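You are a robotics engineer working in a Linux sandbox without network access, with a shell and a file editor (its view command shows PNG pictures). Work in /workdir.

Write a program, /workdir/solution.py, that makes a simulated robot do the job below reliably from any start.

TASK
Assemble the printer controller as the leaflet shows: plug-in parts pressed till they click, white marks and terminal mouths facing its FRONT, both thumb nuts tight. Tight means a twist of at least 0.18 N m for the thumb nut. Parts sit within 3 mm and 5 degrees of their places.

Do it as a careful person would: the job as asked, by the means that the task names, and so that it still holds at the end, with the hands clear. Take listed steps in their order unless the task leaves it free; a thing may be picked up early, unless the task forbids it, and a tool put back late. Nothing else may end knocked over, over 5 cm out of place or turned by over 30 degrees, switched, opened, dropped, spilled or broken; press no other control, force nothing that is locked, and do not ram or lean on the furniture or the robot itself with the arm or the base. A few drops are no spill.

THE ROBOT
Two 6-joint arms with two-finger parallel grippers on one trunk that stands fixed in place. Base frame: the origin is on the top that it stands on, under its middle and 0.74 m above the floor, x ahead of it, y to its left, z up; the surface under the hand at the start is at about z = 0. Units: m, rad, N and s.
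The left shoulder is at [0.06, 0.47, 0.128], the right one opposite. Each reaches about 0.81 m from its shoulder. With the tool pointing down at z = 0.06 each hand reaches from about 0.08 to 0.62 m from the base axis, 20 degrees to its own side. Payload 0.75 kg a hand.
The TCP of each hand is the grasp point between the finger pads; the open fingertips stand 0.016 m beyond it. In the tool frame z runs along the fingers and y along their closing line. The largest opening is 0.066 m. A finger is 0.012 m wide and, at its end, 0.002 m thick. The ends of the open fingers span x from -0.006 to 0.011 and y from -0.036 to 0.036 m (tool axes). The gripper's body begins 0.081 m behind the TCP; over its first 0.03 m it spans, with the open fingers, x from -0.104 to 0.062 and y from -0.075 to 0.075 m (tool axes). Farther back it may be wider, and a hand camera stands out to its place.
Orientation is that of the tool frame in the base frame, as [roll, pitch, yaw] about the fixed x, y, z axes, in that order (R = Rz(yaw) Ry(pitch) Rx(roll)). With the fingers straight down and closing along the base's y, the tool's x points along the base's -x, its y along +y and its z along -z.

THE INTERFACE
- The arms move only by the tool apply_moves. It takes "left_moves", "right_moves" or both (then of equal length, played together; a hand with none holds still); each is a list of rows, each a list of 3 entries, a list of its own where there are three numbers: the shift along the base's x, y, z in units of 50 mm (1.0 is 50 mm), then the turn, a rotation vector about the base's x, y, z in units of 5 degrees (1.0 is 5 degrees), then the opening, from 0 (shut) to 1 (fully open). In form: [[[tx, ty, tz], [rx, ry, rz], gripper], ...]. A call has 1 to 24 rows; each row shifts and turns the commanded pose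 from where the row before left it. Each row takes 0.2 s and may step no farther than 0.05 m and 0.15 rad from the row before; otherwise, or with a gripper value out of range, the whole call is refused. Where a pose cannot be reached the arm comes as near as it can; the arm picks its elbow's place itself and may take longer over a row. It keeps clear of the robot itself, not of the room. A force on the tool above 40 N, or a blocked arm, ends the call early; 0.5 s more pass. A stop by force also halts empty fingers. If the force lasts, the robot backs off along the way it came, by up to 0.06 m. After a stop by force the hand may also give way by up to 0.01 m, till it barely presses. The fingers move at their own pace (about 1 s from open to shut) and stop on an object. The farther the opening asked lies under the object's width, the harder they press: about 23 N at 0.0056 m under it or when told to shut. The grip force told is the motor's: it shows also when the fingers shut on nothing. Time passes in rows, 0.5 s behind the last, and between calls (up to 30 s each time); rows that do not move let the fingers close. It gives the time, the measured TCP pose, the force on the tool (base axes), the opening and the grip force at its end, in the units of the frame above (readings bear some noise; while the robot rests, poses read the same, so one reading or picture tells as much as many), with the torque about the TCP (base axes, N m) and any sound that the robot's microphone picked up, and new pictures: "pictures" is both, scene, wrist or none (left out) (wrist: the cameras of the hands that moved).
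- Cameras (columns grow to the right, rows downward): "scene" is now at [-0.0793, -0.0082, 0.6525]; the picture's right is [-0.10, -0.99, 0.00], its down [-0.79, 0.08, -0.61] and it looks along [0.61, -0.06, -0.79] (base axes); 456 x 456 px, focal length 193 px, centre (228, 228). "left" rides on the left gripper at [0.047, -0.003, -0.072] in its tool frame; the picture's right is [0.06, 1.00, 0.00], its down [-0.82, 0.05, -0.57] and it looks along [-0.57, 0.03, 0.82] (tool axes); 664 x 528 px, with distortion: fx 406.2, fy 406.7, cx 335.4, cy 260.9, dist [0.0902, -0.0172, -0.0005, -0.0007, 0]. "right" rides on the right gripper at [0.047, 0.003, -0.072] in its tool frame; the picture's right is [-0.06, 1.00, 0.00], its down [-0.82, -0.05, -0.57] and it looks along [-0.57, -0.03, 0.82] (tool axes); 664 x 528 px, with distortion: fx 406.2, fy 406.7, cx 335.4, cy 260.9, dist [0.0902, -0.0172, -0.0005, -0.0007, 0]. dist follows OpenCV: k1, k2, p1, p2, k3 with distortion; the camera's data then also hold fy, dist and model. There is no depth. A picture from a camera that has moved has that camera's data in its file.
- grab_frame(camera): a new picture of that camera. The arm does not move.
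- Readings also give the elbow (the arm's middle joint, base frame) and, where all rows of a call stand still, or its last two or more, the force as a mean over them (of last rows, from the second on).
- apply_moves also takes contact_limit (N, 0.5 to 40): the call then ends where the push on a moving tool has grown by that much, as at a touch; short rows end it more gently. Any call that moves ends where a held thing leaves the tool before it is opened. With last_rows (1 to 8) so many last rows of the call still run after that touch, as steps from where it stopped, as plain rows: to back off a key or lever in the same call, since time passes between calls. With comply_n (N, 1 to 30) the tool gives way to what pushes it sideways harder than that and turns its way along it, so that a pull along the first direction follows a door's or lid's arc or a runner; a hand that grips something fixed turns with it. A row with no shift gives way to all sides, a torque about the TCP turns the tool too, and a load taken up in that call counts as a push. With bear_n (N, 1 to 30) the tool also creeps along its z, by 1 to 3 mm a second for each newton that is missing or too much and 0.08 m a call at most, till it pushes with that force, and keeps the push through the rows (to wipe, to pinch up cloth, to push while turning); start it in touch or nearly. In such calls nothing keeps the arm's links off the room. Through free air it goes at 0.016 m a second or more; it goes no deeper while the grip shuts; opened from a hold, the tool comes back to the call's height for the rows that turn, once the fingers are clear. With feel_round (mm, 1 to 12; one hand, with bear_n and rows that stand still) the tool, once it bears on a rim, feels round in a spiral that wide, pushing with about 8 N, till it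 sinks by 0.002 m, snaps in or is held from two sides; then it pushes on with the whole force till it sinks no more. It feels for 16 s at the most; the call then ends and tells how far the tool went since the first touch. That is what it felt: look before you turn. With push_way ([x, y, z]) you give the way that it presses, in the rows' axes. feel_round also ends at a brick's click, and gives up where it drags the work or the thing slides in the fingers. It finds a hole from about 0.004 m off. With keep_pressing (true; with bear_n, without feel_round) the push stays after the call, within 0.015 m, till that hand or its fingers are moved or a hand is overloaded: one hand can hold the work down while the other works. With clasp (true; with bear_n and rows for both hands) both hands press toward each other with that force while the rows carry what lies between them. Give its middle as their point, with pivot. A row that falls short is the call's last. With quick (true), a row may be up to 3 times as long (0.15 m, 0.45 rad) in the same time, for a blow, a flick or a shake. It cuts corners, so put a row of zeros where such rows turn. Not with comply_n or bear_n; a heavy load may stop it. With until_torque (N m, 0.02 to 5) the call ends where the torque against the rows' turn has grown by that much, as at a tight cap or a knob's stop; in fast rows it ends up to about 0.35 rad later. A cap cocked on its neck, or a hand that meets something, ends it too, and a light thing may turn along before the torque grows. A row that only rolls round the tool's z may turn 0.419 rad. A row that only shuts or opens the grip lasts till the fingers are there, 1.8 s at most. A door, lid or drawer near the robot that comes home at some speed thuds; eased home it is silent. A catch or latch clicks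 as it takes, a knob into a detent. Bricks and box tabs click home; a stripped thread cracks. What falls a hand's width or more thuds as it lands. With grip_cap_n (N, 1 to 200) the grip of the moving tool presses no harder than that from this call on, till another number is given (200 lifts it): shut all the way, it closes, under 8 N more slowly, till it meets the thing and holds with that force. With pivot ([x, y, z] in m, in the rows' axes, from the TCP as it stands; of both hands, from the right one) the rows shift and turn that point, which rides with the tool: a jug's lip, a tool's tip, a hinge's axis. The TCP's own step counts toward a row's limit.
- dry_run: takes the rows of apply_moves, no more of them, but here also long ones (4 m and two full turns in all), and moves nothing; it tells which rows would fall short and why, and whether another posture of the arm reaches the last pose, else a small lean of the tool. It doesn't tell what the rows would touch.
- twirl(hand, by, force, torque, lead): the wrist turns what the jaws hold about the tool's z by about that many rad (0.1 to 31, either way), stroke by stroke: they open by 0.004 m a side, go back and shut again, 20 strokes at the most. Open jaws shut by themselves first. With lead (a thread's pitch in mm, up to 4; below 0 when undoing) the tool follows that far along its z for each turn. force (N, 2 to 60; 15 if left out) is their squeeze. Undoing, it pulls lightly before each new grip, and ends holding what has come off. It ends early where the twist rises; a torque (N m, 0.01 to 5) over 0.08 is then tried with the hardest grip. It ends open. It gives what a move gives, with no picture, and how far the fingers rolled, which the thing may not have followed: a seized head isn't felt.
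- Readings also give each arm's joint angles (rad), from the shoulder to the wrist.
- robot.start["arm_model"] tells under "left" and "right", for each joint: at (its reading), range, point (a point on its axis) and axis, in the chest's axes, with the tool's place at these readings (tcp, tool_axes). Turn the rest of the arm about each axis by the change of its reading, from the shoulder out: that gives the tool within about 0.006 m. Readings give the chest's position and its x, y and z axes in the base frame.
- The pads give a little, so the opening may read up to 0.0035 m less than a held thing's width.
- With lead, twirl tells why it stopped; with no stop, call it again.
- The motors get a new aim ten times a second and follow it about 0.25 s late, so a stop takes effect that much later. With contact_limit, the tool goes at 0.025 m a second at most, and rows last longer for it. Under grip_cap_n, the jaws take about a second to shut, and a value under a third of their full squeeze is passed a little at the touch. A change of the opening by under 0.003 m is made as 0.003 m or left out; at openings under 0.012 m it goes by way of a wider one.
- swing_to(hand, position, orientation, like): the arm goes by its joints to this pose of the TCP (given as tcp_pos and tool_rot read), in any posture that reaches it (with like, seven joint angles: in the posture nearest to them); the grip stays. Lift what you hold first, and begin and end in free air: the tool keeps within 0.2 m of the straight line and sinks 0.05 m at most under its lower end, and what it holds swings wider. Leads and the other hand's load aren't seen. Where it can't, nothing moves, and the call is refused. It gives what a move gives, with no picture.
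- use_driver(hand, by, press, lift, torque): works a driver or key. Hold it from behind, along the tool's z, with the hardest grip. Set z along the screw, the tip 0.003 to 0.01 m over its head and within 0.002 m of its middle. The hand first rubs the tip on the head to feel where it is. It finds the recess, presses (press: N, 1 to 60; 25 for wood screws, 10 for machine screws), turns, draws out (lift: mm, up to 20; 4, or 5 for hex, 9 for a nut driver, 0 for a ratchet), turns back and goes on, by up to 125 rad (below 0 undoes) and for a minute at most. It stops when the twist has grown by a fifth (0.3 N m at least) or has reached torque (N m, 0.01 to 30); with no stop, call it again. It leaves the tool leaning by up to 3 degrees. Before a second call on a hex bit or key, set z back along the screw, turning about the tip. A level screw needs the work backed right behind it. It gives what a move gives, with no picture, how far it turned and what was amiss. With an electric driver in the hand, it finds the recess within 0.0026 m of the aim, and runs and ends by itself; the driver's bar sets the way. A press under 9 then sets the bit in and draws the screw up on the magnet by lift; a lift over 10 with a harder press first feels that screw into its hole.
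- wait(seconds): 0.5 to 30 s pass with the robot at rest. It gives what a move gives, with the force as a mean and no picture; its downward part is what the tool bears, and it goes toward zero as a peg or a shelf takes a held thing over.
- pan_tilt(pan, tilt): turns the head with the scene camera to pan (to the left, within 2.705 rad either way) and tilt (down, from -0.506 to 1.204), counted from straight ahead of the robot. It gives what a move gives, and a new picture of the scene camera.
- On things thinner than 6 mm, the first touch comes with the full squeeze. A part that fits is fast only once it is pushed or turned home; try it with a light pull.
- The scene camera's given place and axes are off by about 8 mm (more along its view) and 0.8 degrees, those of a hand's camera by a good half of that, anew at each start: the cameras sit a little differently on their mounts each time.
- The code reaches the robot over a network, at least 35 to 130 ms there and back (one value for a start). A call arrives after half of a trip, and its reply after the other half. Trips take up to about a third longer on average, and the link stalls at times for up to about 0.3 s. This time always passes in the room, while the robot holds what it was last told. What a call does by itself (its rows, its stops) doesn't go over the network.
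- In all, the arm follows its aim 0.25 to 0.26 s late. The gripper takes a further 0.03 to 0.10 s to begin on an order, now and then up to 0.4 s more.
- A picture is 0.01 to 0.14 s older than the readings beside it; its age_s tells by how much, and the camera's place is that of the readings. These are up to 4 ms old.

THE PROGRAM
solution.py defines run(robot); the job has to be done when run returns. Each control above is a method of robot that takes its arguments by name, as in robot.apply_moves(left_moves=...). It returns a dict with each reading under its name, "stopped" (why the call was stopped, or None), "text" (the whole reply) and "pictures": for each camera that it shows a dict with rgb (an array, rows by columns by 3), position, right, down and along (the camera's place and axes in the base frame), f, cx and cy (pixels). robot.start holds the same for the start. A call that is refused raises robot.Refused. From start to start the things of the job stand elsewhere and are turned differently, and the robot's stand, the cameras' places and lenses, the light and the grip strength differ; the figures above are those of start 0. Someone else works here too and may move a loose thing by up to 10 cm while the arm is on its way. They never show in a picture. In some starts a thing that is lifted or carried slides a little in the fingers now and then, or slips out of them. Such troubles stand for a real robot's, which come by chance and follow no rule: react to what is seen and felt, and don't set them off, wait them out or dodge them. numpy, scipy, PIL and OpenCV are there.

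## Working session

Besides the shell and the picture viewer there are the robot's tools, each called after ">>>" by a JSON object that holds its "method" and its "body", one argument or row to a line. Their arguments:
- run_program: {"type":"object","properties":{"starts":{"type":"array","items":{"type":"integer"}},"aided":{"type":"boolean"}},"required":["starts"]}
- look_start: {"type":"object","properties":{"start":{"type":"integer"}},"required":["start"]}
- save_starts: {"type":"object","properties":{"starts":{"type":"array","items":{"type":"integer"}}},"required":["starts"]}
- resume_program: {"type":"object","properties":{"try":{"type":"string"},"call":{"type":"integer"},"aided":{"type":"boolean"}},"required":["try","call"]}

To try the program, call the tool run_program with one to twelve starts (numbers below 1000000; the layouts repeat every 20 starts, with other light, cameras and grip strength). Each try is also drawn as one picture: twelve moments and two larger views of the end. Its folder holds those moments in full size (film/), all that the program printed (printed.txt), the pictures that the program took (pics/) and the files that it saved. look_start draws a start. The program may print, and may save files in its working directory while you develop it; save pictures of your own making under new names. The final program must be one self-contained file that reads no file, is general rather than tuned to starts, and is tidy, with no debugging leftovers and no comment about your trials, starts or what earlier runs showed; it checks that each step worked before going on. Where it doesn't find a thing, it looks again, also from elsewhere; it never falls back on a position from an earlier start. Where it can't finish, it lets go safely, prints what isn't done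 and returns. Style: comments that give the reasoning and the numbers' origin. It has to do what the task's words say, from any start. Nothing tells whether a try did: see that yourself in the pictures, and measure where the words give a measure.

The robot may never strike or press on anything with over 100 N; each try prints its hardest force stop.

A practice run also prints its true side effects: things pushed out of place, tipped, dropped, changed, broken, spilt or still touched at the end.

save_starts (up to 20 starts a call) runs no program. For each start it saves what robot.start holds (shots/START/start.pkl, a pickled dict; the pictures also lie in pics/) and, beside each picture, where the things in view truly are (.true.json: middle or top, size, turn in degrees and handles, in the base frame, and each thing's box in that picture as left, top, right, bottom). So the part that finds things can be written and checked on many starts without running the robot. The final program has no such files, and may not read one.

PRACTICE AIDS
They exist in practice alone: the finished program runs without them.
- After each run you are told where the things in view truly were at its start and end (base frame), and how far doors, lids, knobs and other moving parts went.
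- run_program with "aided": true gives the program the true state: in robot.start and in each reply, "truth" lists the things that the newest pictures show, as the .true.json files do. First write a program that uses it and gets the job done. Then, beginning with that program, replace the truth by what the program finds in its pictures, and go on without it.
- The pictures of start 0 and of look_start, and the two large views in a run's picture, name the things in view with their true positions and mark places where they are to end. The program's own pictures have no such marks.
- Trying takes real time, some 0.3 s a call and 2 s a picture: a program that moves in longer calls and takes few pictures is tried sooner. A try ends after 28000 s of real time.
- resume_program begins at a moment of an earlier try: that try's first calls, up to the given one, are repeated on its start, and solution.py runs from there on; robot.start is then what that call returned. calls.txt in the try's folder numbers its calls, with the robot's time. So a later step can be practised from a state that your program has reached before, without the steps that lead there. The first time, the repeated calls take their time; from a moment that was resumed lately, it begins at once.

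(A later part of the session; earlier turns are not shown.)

```bash
cd /workdir && cat src/h_arm.py src/j_grasps.py
```

```text
# ------------------------------------------------------------------- arms

class Trouble(Exception):
    """A step did not work; it may be tried again."""


class Hopeless(Exception):
    """A step did not work in any of the ways tried."""


def read_pose(reply, side):
    return pose(Rotation.from_euler("xyz", reply[side + "_tool_rot"]).as_matrix(), reply[side + "_tcp_pos"])


def read_joints(reply, side):
    """The joint angles that fit both the angles read (to 0.5 mrad) and the pose read (0.07 mm, 0.8 mrad)."""
    mirror = [-1, 1, 1, -1, 1, -1] if side == "left" else 1
    q, T = np.delete(reply[side + "_joint angles"], 2) * mirror, read_pose(reply, side)
    trust = np.repeat([.5 / .07, .5 / .8], 3)
    J, now = jacobian(side, q) * trust[:, None], fk(side, q)
    return q + np.linalg.solve(J.T @ J + np.eye(6), J.T @ (gap_between(T, now, now[:3, 3]) * trust))


def usable(q, spare=0.):
    return ((q > Q_LOW + spare) & (q < Q_HIGH - spare)).all(-1)


class Arm(Kinematics):
    """One arm, moved joint by joint.

    Each joint is a spring with friction: it stays where it is until its command
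    leads it by more than its band. So the commands run one band ahead of the
    wanted path, and slack tracks how far each command now leads its joint.
    """
    OPEN = .066
    STIFFNESS = .6      # N for each mm that the command lies below the hand
    LOW = .05           # a travelling hand stays above any small part, seen or not

    def __init__(self, robot, side):
        super().__init__(side, inv(read_pose(robot.start, side)) @ given_pose(robot.start["pictures"][side]))
        self.robot, self.slack = robot, np.zeros(6)
        self.opening, self.load, self.snaps = self.OPEN, np.zeros((0, 3)), 0
        self.note(robot.start)
        # A hand that hangs straight down but for its sag was told to.
        self.aimed = DOWN if norm(rotvec(read_pose(robot.start, side)[:3, :3] @ DOWN.T)) < 2 * DEG else None

    def note(self, reply):
        self.reply, self.q = reply, read_joints(reply, self.side)
        self.width = reply[self.side + "_grip_width"]
        self.snaps += any(line.startswith("heard") and ("snap" in line or "click" in line) for line in reply["text"].splitlines())
        return reply

    @property
    def tool(self):
        return self.tool_at(self.q)

    def skin(self):
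        """Points on the hand and on what it holds, in the tool frame."""
        return np.vstack([hand_skin(max(self.width, self.opening)), self.load])

    def reach_out(self, q):
        return norm((fk(self.side, q)[..., :3, 3] - SHOULDER[self.side])[..., :2])

    def against_sag(self, q):
        """The command under which the arm, free of friction, hangs at these angles."""
        return q - np.multiply.outer(self.reach_out(q), [0, .04, 0, 0, 0, 0]) - [0, 0, .009, 0, 0, 0]

    def send(self, aims, rest=0, **options):
        """Command these joint angles, one a row; rest rows stand still after them. Returns why it stopped, if it did.

        Rows are steps from the robot's last command. Its orientation is known
        exactly, as the sum of all rows: a roll about any other axis would wobble.
        """
        orders = self.against_sag(np.vstack([self.q + self.slack, aims]))
        T = fk(self.side, orders[0])
        if self.aimed is not None:
            orders += ik(self.side, pose(self.aimed, T[:3, 3] + HAND * (self.aimed[:, 2] - T[:3, 2]))) - orders[0]
        poses = [fk(self.side, orders[0])]
        for T in fk(self.side, orders[1:]):
            gap = gap_between(T, poses[-1], poses[-1][:3, 3])
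            only_roll = norm(gap[:3]) < 1e-6 and angle(T[:3, 2], poses[-1][:3, 2]) < 1e-6
            parts = int(max(norm(gap[:3]) / .048, norm(gap[3:]) / (.4 if only_roll else .145))) + 1
            poses += list(blend(poses[-1], T, np.arange(1, parts + 1) / parts))
        poses += poses[-1:] * rest
        rows = [[((B[:3, 3] - A[:3, 3]) / .05).tolist(), (rotvec(B[:3, :3] @ A[:3, :3].T) / (5 * DEG)).tolist(),
                 float(self.opening / self.OPEN)] for A, B in zip(poses, poses[1:])]
        for call in np.array_split(np.arange(len(rows)), (len(rows) - 1) // 24 + 1):
            reply = self.note(self.robot.apply_moves(**{self.side + "_moves": [rows[k] for k in call]}, **options))
            trace("send", side=self.side, aim=aims[-1], q=self.q, reply=reply["text"], stopped=reply["stopped"])  #dev
            if reply["stopped"] or "out of reach" in reply["text"]:
                # The robot now commands the pose that it has got to.
                self.aimed, self.slack = None, self.q - self.against_sag(self.q)
                return reply["stopped"] or "out of reach"
        self.aimed, self.slack = poses[-1][:3, :3], aims[-1] - self.q
        return None

    @property
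    def band(self):
        """As measured with slow ramps; the shoulder's grows with the load on it."""
        return np.array([1.8, 20 * self.reach_out(self.q), 4.5, 1.2, 1.5, 2.5]) * .9e-3

    def follow(self, path, rest=1):
        """Go along a path of joint angles through free air."""
        aims, lead, before, last = [], self.slack, self.q, self.q
        for q in path:
            # Full lead is given to a joint that is to move by more than its jitter.
            moving = ramp(abs(q - last), .0004, .0016)
            lead = lead + moving * (np.sign(q - last) * self.band - lead)
            last = np.where(moving > 0, q, last)
            aims.append(q + lead)
        stop = self.send(aims, rest)
        if stop:
            raise Trouble(f"the {self.side} arm was stopped: {stop}")
        # A joint that has just slid lies at the edge of its band, whatever was reckoned.
        slid = abs(self.q - before)
        self.slack += (lead - self.slack) * (.5 * ramp(slid, .001, .003) + .3 * ramp(slid, .01, .05))
        self.slack = np.clip(self.slack, -self.band, self.band)

    def line_to(self, T, pace=.012):
        """Joint angles along the straight way to a tool pose, pace m to a row and slowing at the end."""
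        gap = gap_between(T, self.tool, self.tool[:3, 3])
        rows = int(max(norm(gap[:3]) / pace, norm(gap[3:]) / (8 * pace)) * 1.3) + 1
        return self.joints_for(blend(self.tool, T, np.sin(np.arange(1, rows + 1) / rows * np.pi / 2)))

    def slide_to(self, T, pace=.012, rest=1):
        self.follow(self.line_to(T, pace), rest)

    def settle(self, T, point=.012 * Z, side=.8 * MM, up=1.2 * MM, tries=8):
        """Correct the joints until a point of the tool is where T has it, within so much sideways and up or down."""
        trust = .003 / np.array([.1 * MM, .1 * MM, .4 * MM, .005, .005, .005])
        for left in range(tries, -1, -1):
            gap = gap_between(T, self.tool, app(self.tool, point))
            trace("settle", miss=gap, t=self.reply["clock"])  #dev
            if not left or (norm(gap[:2]) < side and abs(gap[2]) < up and norm(gap[3:]) < DEG):
                return gap[:3]
            J = jacobian(self.side, self.q + self.errors[:6], point) * trust[:, None]
            self.follow([self.q + .6 * np.linalg.solve(J.T @ J + np.eye(6), J.T @ (gap * trust))])

    def bear(self, force, rows=5, **options):
        """Press straight down with this force; the robot does the moving."""
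        self.send([self.q + self.slack] * rows, bear_n=force, push_way=[0, 0, -1], **options)
        self.slack = self.lead_down(force)

    def lead_down(self, force):
        """By how much the commands lead the joints when the hand presses down with this force."""
        down = self.joints_for(shifted(self.tool, -MM * Z)) - self.q
        return np.clip(down / .0005, -1, 1) * self.band + down * force / self.STIFFNESS

    def push(self, force):
        """Press down lightly, or with no force cease to; unlike with bear, the command stays known."""
        self.send([self.q + (force > 0) * self.lead_down(force)], 1)

    def roll(self, by, pace=.35, **options):
        """Turn the last joint alone, pace rad to a row; whether that was stopped."""
        turns = np.linspace(0, by, int(abs(by) / pace) + 2)[1:]
        return self.send(self.q + self.slack + turns[:, None] * np.eye(6)[5], 1, **options)

    def withdraw(self, room):
        """Rise till the hand, were it open, and its load have room all round."""
        tools = shifted(self.tool, np.arange(0, .12, .008)[:, None] * Z)
        tools = tools[:1 + np.cumprod(usable(self.joints_for(tools[1:]), -.25)).sum()]
        points = app(tools, np.vstack([hand_skin(self.OPEN), self.skin()]))
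        enough = room.clear(points, 8, 10) & (points[..., 2].min(1) > self.LOW)
        if not enough[0] and len(tools) > 1:
            self.slide_to(tools[enough.argmax() or -1], .008)

    def set_opening(self, opening, **options):
        self.opening = min(opening, self.OPEN)
        self.send([self.q + self.slack], **options)

    def look(self):
        self.send([self.q + self.slack], pictures="wrist")
        return Shot(self, self.reply["pictures"][self.side], self.q, self.width)

    def route(self, room, goal, margin):
        """A clear path to these joint angles: the straight one, else arched over things, else bent at random."""
        skin, rng = self.skin(), np.random.default_rng(0)
        ends = self.tool_at(np.array([self.q, goal]))
        low, high = (pick([self.q, goal, limit], 0) for pick, limit in ((np.min, Q_LOW), (np.max, Q_HIGH)))
        arch = np.array([0, -1, 0, 0, 1, 0])
        detours = [size * arch for size in (0, .08, .16, .25, .4)] + [
            size * (rng.normal(size=6) * [.6, .5, .7, .3, .5, 1] + .5 * arch) for size in np.linspace(.2, 1, 150)]

        def path(detour, count):
            t = np.linspace(0, 1, count + 1)[1:, None]
            t = np.clip(t - np.sin(2 * np.pi * t) / (4 * np.pi), 0, 1)      # gentle start and stop
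            across = np.clip((t - .5) * (1 + .4 * detour.any()) + .5, 0, 1)
            return np.clip(self.q + across * (goal - self.q) + np.minimum(1, 2.5 * np.sin(np.pi * t)) * detour, low, high)

        for detour in detours:
            way = np.vstack([ends[:1], self.tool_at(path(detour, 24))])
            turn = norm(rotvec(way[1:, :3, :3] @ inv(way[:-1])[:, :3, :3])).sum()
            rows = int(max(norm(np.diff(way[:, :3, 3], axis=0)).sum() / .03, turn / .11)) + 3
            tools = self.tool_at(path(detour, 3 * rows))
            # Close to either end the hand may be as near to things as it is there.
            points, away = app(tools, skin), norm(tools[:, None, :3, 3] - ends[:, :3, 3])
            floor = np.minimum(self.LOW, (app(ends, skin)[..., 2].min(1) + away / 2 - .002).min(1))
            allowed = np.clip(2 ** np.floor(np.log2(away.min(1) / MM / 2 + 1)), 1, margin).astype(int)
            if (points[..., 2].min(1) > floor).all() and all(
                    room.clear(points[allowed == m], m, m - .7).all() for m in np.unique(allowed)[::-1].tolist()):
                return path(detour, rows)
        return self.route(room, goal, margin // 2) if margin > 4 else None

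    def travel(self, room, goal, margin=16):
        path = self.route(room, goal, margin)
        if path is None:
            raise Trouble(f"no clear way for the {self.side} arm")
        self.follow(path)

    def viewpoints(self, room, targets, distance, margin=16, seed=0):
        """Reachable, clear joint angles that show each target beyond the fingertips, and their cameras."""
        rng, n = np.random.default_rng(seed), len(targets)
        R = (about(Z, rng.uniform(-np.pi, np.pi, n)) @ about(X, rng.uniform(-20, 20, n) * DEG)
             @ about(Y, rng.uniform(-15, 35, n) * DEG) @ DOWN)
        ahead = app(self.mount, distance * unit(np.array([0, -.25, 1])))
        q = self.joints_for(pose(R, targets - R @ ahead))
        q = q[usable(q, .05)]
        points = app(self.tool_at(q), hand_skin(self.OPEN)[::3])
        q = q[room.clear(points, margin, 1.5 * margin) & (points[..., 2].min(1) > self.LOW)]
        return q, self.camera_at(q)

    def effort(self, q):
        return abs((q - self.q) * [1.5, 1.5, 1, .7, .7, .5]).max(-1)


# ----------------------------------------------------------------- grasps
TIP = np.array([3.5, 0, 16]) * MM       # the middle of the fingers' ends, in the tool frame


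class Grasps:
    """The ways to hold a kind of part: tool poses in its frame, with width and cost.

    The fingers close along one of its axes and come from any side. A grasp
    counts if the pads get a fair patch of flat face, and nothing that stands
    out farther is within 1.5 mm of their outline.
    """

    def __init__(self, kind):
        tools, widths, areas = [], [], []
        offsets = grid([-2.5, 0, 2.5], [0], [-1, 1.5, 4, 7]) * MM
        if kind is NUT:     # it is to be turned about the tool's z
            offsets[:, 0] = (offsets[:, 0] * .3 + TIP[0])
        approaches = DOWN @ about(Y, np.arange(48) * 7.5 * DEG)
        if not kind.round:
            approaches = np.vstack([other @ approaches @ half for other in rot([0 * X, X * np.pi / 2, Z * np.pi / 2])
                                    for half in about(Z, [0, np.pi])])
        for grip in kind.grips:
            cloud = skin(kind.pieces, 1)
            cloud = cloud[norm(cloud - grip) < .035] - grip
            for R in approaches:
                x, y, z = np.moveaxis(np.float32(cloud @ R)[None] - np.float32(offsets - TIP)[:, None], -1, 0) / MM
                out = np.maximum(z - 16, np.maximum(-1.6 - .366 * (16 - z) - x, x - 8.5 - .172 * (16 - z)))
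                lo, hi = np.where(out < 1.5, y, 99).min(1), np.where(out < 1.5, y, -99).max(1)
                area = np.minimum(*(np.sum((out < -.7) & (abs(y - end[:, None]) < .5), 1) for end in (lo, hi)))
                for k in np.flatnonzero((area >= 10) & (hi - lo < 50)):
                    tools.append(pose(R, grip + R @ (offsets[k] - TIP + (lo[k] + hi[k]) / 2 * MM * Y)))
                    widths.append((hi[k] - lo[k]) * MM)
                    areas.append(area[k])
        self.tools, self.widths, self.areas = np.array(tools), np.array(widths), np.array(areas)
        self.costs = 8 / np.sqrt(np.minimum(self.areas, 130)) - .7


@functools.cache
def grasps_of(kind):
    return Grasps(kind)


def hand_cost(room, tools, widths):
    """The cost of the hand's lean and of its nearness to things, with the fingers this far apart."""
    lean = angle(tools[:, :3, 2], -Z)
    cost = np.where(lean < 56 * DEG, (lean / (45 * DEG)) ** 2, np.inf)
    for batch in np.array_split(np.flatnonzero(np.isfinite(cost)), len(tools) // 500 + 1):
        T = np.float32(tools[batch])
        palm = app(T, np.float32(PALM_SKIN))
        free = room.clear(palm, 8, 6) & room.clear(palm - .04 * T[:, None, :3, 2], 8, 6)
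        cost[batch] += np.where(free, .4 * ~room.clear(palm, 16, 12), np.inf)
        batch, T = batch[free], T[free]
        half = np.float32(widths[batch, None] / 2) * T[:, :3, 1]
        points = np.hstack([app(T, np.float32(FINGER_SKIN * [1, side, 1])) + side * half[:, None] for side in (-1, 1)])
        cost[batch] += np.where(room.clear(points, 1, .3), .3 * ~room.clear(points, 2, 1.8) + .3 * ~room.clear(points, 4, .3), np.inf)
    return cost


def reach_cost(arm, tools):
    """The cost of nearness to the joints' limits, at these poses and some way above them."""
    q = arm.joints_for(np.stack([tools, shifted(tools, .03 * Z)]))
    return np.where(usable(q, -.1).all(0), .5 * ~usable(q).all(0) + .3 * ~usable(q, .2).all(0), np.inf)


GAPS = (3.5 * MM, 2 * MM)       # between each finger and the part, before it is gripped
RELEASE_GAP = 1.8 * MM
# A push down on leaning fingers bends the soft wrist, and so jams the part.
PRESSING_LEAN = 17 * DEG


def option_costs(arms, room, kind, poses, gaps, which=slice(None)):
    """For each arm and grasp: the least cost of the hand at one of these poses of the part, that pose and the gap."""
    grasps = grasps_of(kind)
    tools = poses[:, None] @ grasps.tools[which]
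    widths = np.broadcast_to(grasps.widths[which], tools.shape[:2])
    cost = np.full((len(gaps), len(poses), len(arms), tools.shape[1]), np.inf)
    steep = np.nonzero(tools[..., 2, 2] < -.55)
    if len(steep[0]):
        reach = np.array([reach_cost(arm, tools[steep]) for arm in arms]).T
        near = np.isfinite(reach).any(1)
        i, j = steep[0][near], steep[1][near]
        for k, gap in enumerate(gaps):
            cost[k, i, :, j] = reach[near] + (hand_cost(room, tools[i, j], widths[i, j] + 2 * gap) + .7 * k)[:, None]
    return cost


class Move:
    """One arm takes the part, seen as lying at start, by a grasp and brings it to end.

    held is the part's pose in the tool frame: at first as planned, then as seen;
    agreed tells how well that fitted the picture.
    """

    def __init__(self, cost, arm, kind, g, start, gap, end, final):
        grasps = grasps_of(kind)
        self.cost, self.arm, self.kind, self.start, self.gap, self.end, self.final = cost, arm, kind, start, gap, end, final
        self.grasp, self.width, self.held = grasps.tools[g], grasps.widths[g], inv(grasps.tools[g])
        self.agreed = 0.


def plan_move(arms, room, part, seat, spots, doubt):
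    """The first move of the cheapest way from where the part lies to its seat, or None.

    Where no one grasp suits both ends, or only an awkward one, the part is first
    set down at one of the spots: turned, stood up or within the other arm's reach.
    doubt is added at random to the grasps' costs, so that a second try differs from the first.
    """
    kind, grasps = part.kind, grasps_of(part.kind)
    starts, seats = part.T @ kind.turns, seat @ kind.turns
    taking = option_costs(arms, room, kind, starts, GAPS)
    seating = 1.5 * option_costs(arms, room, kind, seats, [RELEASE_GAP])[0]
    lean = angle((seat @ grasps.tools)[:, :3, 2], -Z)
    if kind is NUT:
        seating[..., lean > DEG] = np.inf
    elif kind in PLUGS:     # a leaning hand has to let go and take it again to press it
        seating += 1.5 * (lean > PRESSING_LEAN)
    take = taking.min((0, 1)) + grasps.costs + doubt * np.random.default_rng(int(doubt * 100)).random(len(grasps.costs))
    give = seating.min(0) + .5 * grasps.costs

    def move(cost, a, g, end, final):
        gap, start = np.unravel_index(taking[:, :, a, g].argmin(), taking.shape[:2])
        return Move(cost, arms[a], kind, g, starts[start], GAPS[gap], end, final)

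    a, g = np.unravel_index((take + give).argmin(), take.shape)
    best = move(take[a, g] + give[a, g], a, g, seats[seating[:, a, g].argmin()], True)
    setting_down, bare = 2., Room([])
    if best.cost < setting_down + take.min() + give.min() or kind.solid.radius > .05 or not len(spots):
        return best if np.isfinite(best.cost) else None
    places = np.array([flat(*spot, yaw) for spot in spots for yaw in np.arange(12) * 30 * DEG])

    def via(T, before, gap):
        """Costs by place, arm and grasp, for the few grasps that suit both the bare floor and the other end."""
        some = np.flatnonzero(np.isfinite(before).any(0) & ((T @ grasps.tools)[:, 2, 2] < -.55))
        rough = before[:, some] + hand_cost(bare, T @ grasps.tools[some], grasps.widths[some])
        some = some[np.unique(np.argsort(rough)[:, :20])]
        return some, before[:, some] + option_costs(arms, room, kind, places @ T, [gap], some)[0]

    for rest, tipping in kind.rests:
        if tipping < 14 * DEG:
            continue
        # Where even a second move would not do, each step toward upright counts as progress.
        tilt = angle((rest @ kind.alike)[:, :3, 2], Z).min()
        onward = np.min([via(rest @ same, give + .5 * grasps.costs, GAPS[0])[1].min((1, 2), initial=12 + 2 * tilt)
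                         for same in kind.alike], 0)
        for release, awry in kind.releases(rest, tipping):
            some, cost = via(release, take, GAPS[0])
            if len(some):
                cost += onward[:, None, None] + setting_down + awry
                k, a, g = np.unravel_index(cost.argmin(), cost.shape)
                if cost[k, a, g] < best.cost:
                    best = move(cost[k, a, g], a, some[g], places[k] @ release, False)
    return best if np.isfinite(best.cost) else None
```

```bash
cd /workdir && cat src/k_bench.py src/g_room.py
```

```text
# ------------------------------------------------------------------ bench

class Bench:
    """What is known of the table: the arms' errors, the large things and the small parts."""
    PARKED = {side: ik(side, pose(DOWN, (.3, SHOULDER[side][1], .25))) for side in SHOULDER}
    USUAL = (-.06, -.46), (.58, .2)     # the small parts' half of the kit board and the table round it

    def __init__(self, robot):
        self.robot = robot
        self.arms = {side: Arm(robot, side) for side in SHOULDER}
        self.left, self.right = self.arms.values()
        self.places, self.leaflet = {}, None
        self.parts, self.hints = [], []     # hints are spots of a part's colour that no part fitted
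        self.mounted = []                   # pairs of a kind and its pose on the chassis
        self.absent = None                  # the large thing that is in a hand
        self.glances = 0                    # seeds the choice of viewpoints, so that each look differs

    def things(self, without=()):
        things = [(ROBOT, np.eye(4)), (LEAFLET, self.leaflet)]
        things += [(LANDMARKS[name].pieces, T) for name, T in self.places.items() if name not in (*without, self.absent)]
        things += [(kind.pieces, self.places["chassis"] @ T) for kind, T in self.mounted]
        return things + [(part.kind.pieces, part.T) for part in self.parts if part not in without]

    def room(self, without=()):
        return Room(self.things(without))

    def park(self, arm):
        if abs(arm.q - self.PARKED[arm.side]).max() > .1:
            arm.travel(self.room(), self.PARKED[arm.side])

    def make_way_for(self, arm):
        self.park(self.left if arm is self.right else self.right)

    def look_over(self):
        """With the arms out of the way, find the large things from the head."""
        unknown = Room([(ROBOT, np.eye(4)), ([block(350, 0, 500, 900, 0, 80, DARK)], np.eye(4))])
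        for arm in self.arms.values():
            arm.travel(unknown, self.PARKED[arm.side])
        for pan, tilt in ((0, 1.05), (0, .9), (.2, 1.15), (-.2, 1.15)):
            self.robot.pan_tilt(pan=pan, tilt=tilt)
            self.robot.wait(seconds=.5)
            found = overview(self.robot.grab_frame(camera="scene")["pictures"]["scene"])
            if found:
                view, self.places = found
                self.leaflet = find_leaflet(view, self.places["kit"]).T
                return
        raise Trouble("the kit is not in sight")

    def varied_shots(self, arm, targets, count):
        """Pictures of these places from postures as unlike each other as can be."""
        room = self.room()
        q, _ = arm.viewpoints(room, np.repeat(targets, 400, 0), .25, 32)
        q = q[abs(q[:, 5]) < 2]
        weighed, chosen = q * [4, 3, 2, 1.5, 2, 1], [arm.effort(q).argmin()]
        while len(chosen) < count:
            chosen.append(norm(weighed[:, None] - weighed[chosen]).min(1).argmax())
        shots, q = [], list(q[chosen])
        while q:
            arm.travel(room, q.pop(arm.effort(np.array(q)).argmin()), 32)
            shots.append(arm.look())
        return shots

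    def bare_points(self):
        """Points of the kit board on which none of the large things stands."""
        points = app(self.places["kit"], grid(np.arange(-.35, .351, .01), np.arange(-.13, .131, .01), [0]))
        return points[self.room().height(points, 16) < KIT_TOP + MM]

    def calibrate(self):
        """Let each hand camera look at the large things, and so find their places and the arms' errors."""
        arms, rough, bare = list(self.arms.values()), dict(self.places), self.bare_points()
        kit = rough["kit"]
        middle, shots, sightings = self.places["chassis"][:3, 3], [], []
        for arm, side in ((self.left, -1), (self.right, 1)):
            targets = np.vstack([app(self.places["kit"], [(side * x, y, 0) for x in (.2, .28) for y in (-.06, .04)]), middle])
            own = self.varied_shots(arm, targets, 8)
            if arm is self.left:
                self.park(arm)
            seen = [(shot, app(inv(shot.T), bare)) for shot in own]
            arm.white = arm.white * bare_colour(np.vstack([s.colours(s.project(P[s.shows(P)])) for s, P in seen]))
            sightings += sight_fingers([shot.refresh() for shot in own])
            shots += own
        known, votes = list(sightings), dict.fromkeys(self.places, 0)
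        adjust(arms, self.places, rough, sightings)
        for shot in shots:
            unsure = len({id(s.q) for s in sightings if s.arm is shot.arm}) < 4
            sightings += sight_landmarks(shot.refresh(), self.places, votes, unsure)
            for name in [name for name in votes if votes[name] < 0]:
                votes[name], rough[name] = -votes[name], rough[name] @ HALF_TURN
                for s in sightings:
                    s.M = s.M @ HALF_TURN if s.name == name else s.M
            adjust(arms, self.places, rough, sightings)
        # Now that the arms are known, every match starts close to the truth.
        sightings = known + [s for shot in shots for s in sight_landmarks(shot.refresh(), self.places, votes, False)]
        misses = norm(adjust(arms, self.places, rough, sightings))
        self.leaflet = self.places["kit"] @ (HALF_TURN if rough["kit"][:3, 0] @ kit[:3, 0] < 0 else np.eye(4)) @ inv(kit) @ self.leaflet
        trace("calibrated", arms={a.side: (a.given_mount, a.errors, a.white) for a in arms}, places=dict(self.places), leaflet=self.leaflet, misses=misses, votes=votes, names=[(s.arm.side, s.name) for s in sightings])  #dev
        return [shot.refresh() for shot in shots]

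    def take_stock(self, shots, points):
        """Put the small parts that these pictures show at these points in the place of those known there."""
        tree = cKDTree(points[:, :2])
        self.parts = [part for part in self.parts if tree.query(part.middle[:2])[0] > 3 * MM]
        self.hints = [hint for hint in self.hints if tree.query(hint[1][:2])[0] > 3 * MM]
        things = [(KIT[1:] if pieces is KIT else pieces, T) for pieces, T in self.things()]
        found, hints = find_parts([Evidence(shot, things) for shot in shots], self.room(self.parts), points)
        self.parts += [part for part in found if all(norm(part.middle - old.middle) > .009 for old in self.parts)]
        self.hints += hints
        trace("stock", parts=[(p.kind.name, p.T, p.worth, p.agreed, p.lead) for p in found], shots=len(shots))  #dev

    def survey(self, lower, upper, distance=.23, shots=()):
        """Look at every point of this stretch of table from two sides, and find the parts there."""
        arm = self.left if lower[1] + upper[1] > .08 else self.right
        self.make_way_for(arm)
        self.glances += 1
        room, rng, shots = self.room(), np.random.default_rng(self.glances), list(shots)
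        points = grid(*(np.arange(a, b, .02) for a, b in zip(lower, upper)), [0])
        points[:, 2] = room.height(points) + .008
        points = points[points[:, 2] < .04]
        arm.set_opening(arm.OPEN)
        q, cameras = arm.viewpoints(room, rng.choice(points, 1500), distance, 32, self.glances)
        cameras = np.vstack([np.reshape([shot.T for shot in shots], (-1, 4, 4)), cameras])
        P, eyes = app(inv(cameras), points), cameras[:, :3, 3]
        sees = (shots or [arm.look()])[0].shows(P) & (norm(P) < distance + .07) & room.in_sight(eyes, points)
        ways, first, count = unit(eyes[:, None] - points), np.zeros_like(points), np.zeros(len(points))
        chosen = []
        for k in range(len(shots) + min(25, len(q))):
            news = sees & (count < 2) & (np.sum(ways * first, -1) < np.cos(15 * DEG))
            if k >= len(shots):
                k = news.sum(1).argmax()
                if news[k].sum() < 3:
                    break
                chosen.append(q[k - len(shots)])
            first[news[k]] = ways[k, news[k]]
            count += news[k]
        while chosen:
            path = arm.route(room, chosen.pop(arm.effort(np.array(chosen)).argmin()), 32)
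            if path is not None:
                arm.follow(path)
                shots.append(arm.look())
        self.take_stock(shots, grid(*(np.arange(a, b, .003) for a, b in zip(lower, upper)), [0]))

    def look_round(self, point):
        """Survey as far as someone may have moved a part, or as it may have bounced."""
        self.survey(point[:2] - .12, point[:2] + .12, .19)

    def close_shots(self, point, count=3, distance=.14, unlike=()):
        """Pictures of this point from near by, from sides well apart from each other and from earlier shots."""
        self.glances += 1
        room, options = self.room(), []
        top = np.append(point[:2], max(point[2], room.height(point)))
        for arm in self.arms.values():
            if not len(arm.load):
                q, cameras = arm.viewpoints(room, np.tile(point, (1500, 1)), distance, 16, self.glances)
                free = room.in_sight(cameras[:, :3, 3], top[None])[:, 0]
                at_hand = abs(arm.q - self.PARKED[arm.side]).max() > .1
                options.append((min(free.sum(), 300) * (2.5 if at_hand else 1), arm, q[free], unit(cameras[free, :3, 3] - point)))
        _, arm, q, ways = max(options, key=lambda option: option[0])
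        if len(q) < 10:
            if distance > .33:
                raise Trouble("a place cannot be looked at")
            return self.close_shots(point, count, distance + .03, unlike)
        self.make_way_for(arm)
        arm.opening, shots = arm.OPEN, list(unlike)
        for _ in range(count):
            apart = np.min([np.full(len(q), 40 * DEG)] + [angle(ways, shot.T[:3, 3] - point) for shot in shots], 0)
            k = (apart - .15 * arm.effort(q) - ramp(angle(ways, Z), 35 * DEG, 80 * DEG)).argmax()
            arm.travel(room, q[k])
            shots.append(arm.look())
        return shots

    def inspect(self, point, kind):
        """The part of this kind at the point, or None; its neighbours are noted too."""
        points, shots = grid(*[np.arange(-.04, .04, .003)] * 2, [0]), []
        for _ in range(2):
            shots = self.close_shots(point, unlike=shots)
            self.take_stock(shots, points[norm(points) < .04] + point * [1, 1, 0])
            near = [part for part in self.parts if part.kind is kind and norm(part.middle - point) < .03]
            part = min(near, key=lambda part: norm(part.middle - point), default=None)
            if part is None or part.lead > .1 and part.agreed > .55:
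                break
        return part

    def searches(self, kind):
        """Look for a kind of part ever farther afield, pausing after each look."""
        x, y = self.places["chassis"][:2, 3]
        for stretch in (None, self.USUAL, ((x - .1, y - .13), (x + .1, y + .13), .17), ((-.06, .1), (.62, .5)),
                        ((.15, -.7), (.7, -.4)), ((-.06, -.46), (.3, .1), .18), ((.28, -.46), (.62, .1), .18)):
            if stretch:
                yield self.survey(*stretch)
            for colour, point in [hint for hint in self.hints if hint[0] in kind.colours][:6]:
                yield self.inspect(point, kind)

    def solid_of(self, name):
        if name != "chassis":
            return LANDMARKS[name]
        return Solid(CHASSIS + [piece for kind, T in self.mounted for piece in moved(kind.pieces, T)], 2)

    def find_again(self, name, point):
        """Find a large thing within 0.13 m of the point, turned by up to 45 degrees from how it was last seen."""
        solid, last = self.solid_of(name), self.places[name]
        last = flat(*point[:2], last[2, 3], yaw_of(last))
        steps = grid(*[np.arange(-.13, .131, .004)] * 2, np.arange(-45, 46, 3) * DEG)
        moves = pose(about(Z, steps[:, 2]), steps * [1, 1, 0])
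        for distance in (.26, .32):
            shots = self.close_shots(point, 2, distance)
            fits = [Fit(solid, shots, self.places[name], (12, 8, 5, 3, 2), (.01, .05))]
            if fits[0].agreed < .55:
                for shot in shots:
                    M = inv(shot.T) @ last
                    fits += [Fit(solid, shots, shot.T @ change @ M, (16, 12, 8, 5, 3, 2), (.02, .2))
                             for change in best_changes(shot, [(solid, last)], M @ moves @ inv(M), 4)]
            fit = max(fits, key=lambda fit: fit.merit * (fit.count > 150))
            trace("found", name=name, T=fit.T, T0=self.places[name], agreed=fit.agreed, count=fit.count)  #dev
            if fit.agreed > .48 and fit.count > 150:
                self.places[name] = flat(*fit.T[:2, 3], KIT_TOP, yaw_of(fit.T)) if name == "chassis" else fit.T
                return fit.T
        raise Trouble(f"the {name} is not in sight")

    def spots(self):
        """Free, level places to set a part down at: one that both arms reach, and one for each alone."""
        room = self.room()
        points = grid(np.arange(.12, .5, .01), np.arange(-.35, .351, .01), [0])
        points[:, 2] = room.height(points)
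        ring = grid(*[np.arange(-.02, .021, .01)] * 2, [0])
        level = (room.height(points[:, None] + ring).min(1) > points[:, 2] - MM) & (points[:, 2] < KIT_TOP + MM)
        points = points[level & (room.height(points, 32) < points[:, 2] + MM)]
        crowded = .05 * (room.height(points, 50) > points[:, 2] + .012)
        return [points[(norm(points[:, :2] - near) + crowded).argmin()] for near in ((.24, 0), (.3, -.2), (.3, .2))]


# -------------------------------------------------------------- obstacles

def skin(pieces, step):
    """Points (m) about step mm apart along the pieces' edges and over their faces."""
    points = []
    for lo, hi, _, _ in pieces:
        for share in np.linspace(0, 1, int(norm(hi - lo).max() / step) + 2):
            ring = lo + share * (hi - lo)
            rings = [ring]
            if share in (0, 1):
                middle = ring.mean(0)
                rings = [middle + s * (ring - middle)
                         for s in np.linspace(1, 0, int(np.ptp(ring, axis=0)[:2].min() / 2 / step) + 1, endpoint=False)]
            for ring in rings:
                for a, b in zip(ring, np.roll(ring, -1, 0)):
                    points.append(np.linspace(a, b, int(norm(b - a) / step) + 1, endpoint=False))
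    return np.vstack(points) * MM


FINGER_SKIN = np.vstack([
    skin([loft(finger_section(0, 0), finger_section(16, 0), DARK)], 3),
    skin([loft(finger_section(-30, 0), finger_section(-3, 0), DARK)], 6),
    skin([loft(outline(-30, 28, 5, 30, -62), outline(-19, 27, 4, 28, -33), DARK)], 9)])
# The slide, the camera, the block opposite it and the wrist.
PALM_SKIN = skin([block(-3.5, 0, 63, 150, -95, -62, DARK), block(45, 0, 34, 30, -92, -68, DARK),
                  block(-76, 0, 82, 52, -135, -88, DARK), rod(0, 0, 84, -235, -95, DARK, sides=8)], 18)


def hand_skin(width):
    finger = FINGER_SKIN + [0, width / 2, 0]
    return np.vstack([finger, finger * [1, -1, 1], PALM_SKIN])


# The head's pole, with the room that the robot insists on round it, and the arms' feet and first links.
ROBOT = [rod(0, 0, 120, 0, 700, DARK)] + [
    piece for y in (-470, 470) for piece in (rod(60, y, 245, 0, 25, DARK), rod(60, y, 150, 0, 190, DARK))]


class Room:
    """A map of how high things stand, in cells of 1 mm, to keep the hands clear of them."""
    CORNER, SHAPE = np.array([-.2, -.7]), (1050, 1400)
    MARGINS = (1, 2, 4, 8, 16, 32)      # mm

    def __init__(self, things, base=None):
        self.heights = np.zeros(self.SHAPE, np.float32) if base is None else base.heights.copy()
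        self.grown = {}
        for pieces, T in things:
            for lo, hi, _, _ in pieces:
                lo, hi = app(T, lo * MM), app(T, hi * MM)
                # A long slanting piece is drawn in slices, lest all of it count as high as its top.
                slices = np.linspace(0, 1, int(norm((hi - lo).mean(0)[:2]) / .004) + 2)
                for a, b in zip(slices, slices[1:]):
                    self.draw(np.vstack([lo + a * (hi - lo), lo + b * (hi - lo)]))

    def draw(self, corners):
        cells = (corners[:, :2] - self.CORNER) / MM
        first = np.maximum(cells.min(0).astype(int), 0)
        last = np.maximum(cells.max(0).astype(int) + 2, 0)
        patch = self.heights[first[0]:last[0], first[1]:last[1]]
        if patch.size:
            mask = np.zeros(patch.shape, np.uint8)
            cv2.fillConvexPoly(mask, cv2.convexHull(np.int32(np.round(cells - first)[:, ::-1])), 1)
            np.maximum(patch, mask * np.float32(corners[:, 2].max()), out=patch)

    def height(self, points, margin=0):
        """The highest top within margin mm of each point."""
        if margin not in self.grown:
            shape = cv2.MORPH_ELLIPSE if margin < 10 else cv2.MORPH_RECT
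            self.grown[margin] = cv2.dilate(self.heights, cv2.getStructuringElement(shape, (2 * margin + 1,) * 2))
        cells = np.clip((points[..., :2] - self.CORNER) / MM + .5, 0, np.array(self.SHAPE) - 1).astype(int)
        return self.grown[margin][cells[..., 0], cells[..., 1]]

    def clear(self, points, margin, above=None):
        """Whether all points of each set keep margin mm beside things and above mm over them."""
        return (points[..., 2] - self.height(points, margin)).min(-1) >= (margin if above is None else above) * MM

    def in_sight(self, eyes, points):
        """Whether nothing stands between each eye and each point, the last 15 mm left out."""
        way = unit(eyes[:, None] - points)
        steps = np.array([.015, .022, .03, .04, .05, .065, .08, .1])[:, None]
        line = points[:, None] + way[:, :, None] * steps
        return (line[..., 2] > self.height(line)).all(-1)
```

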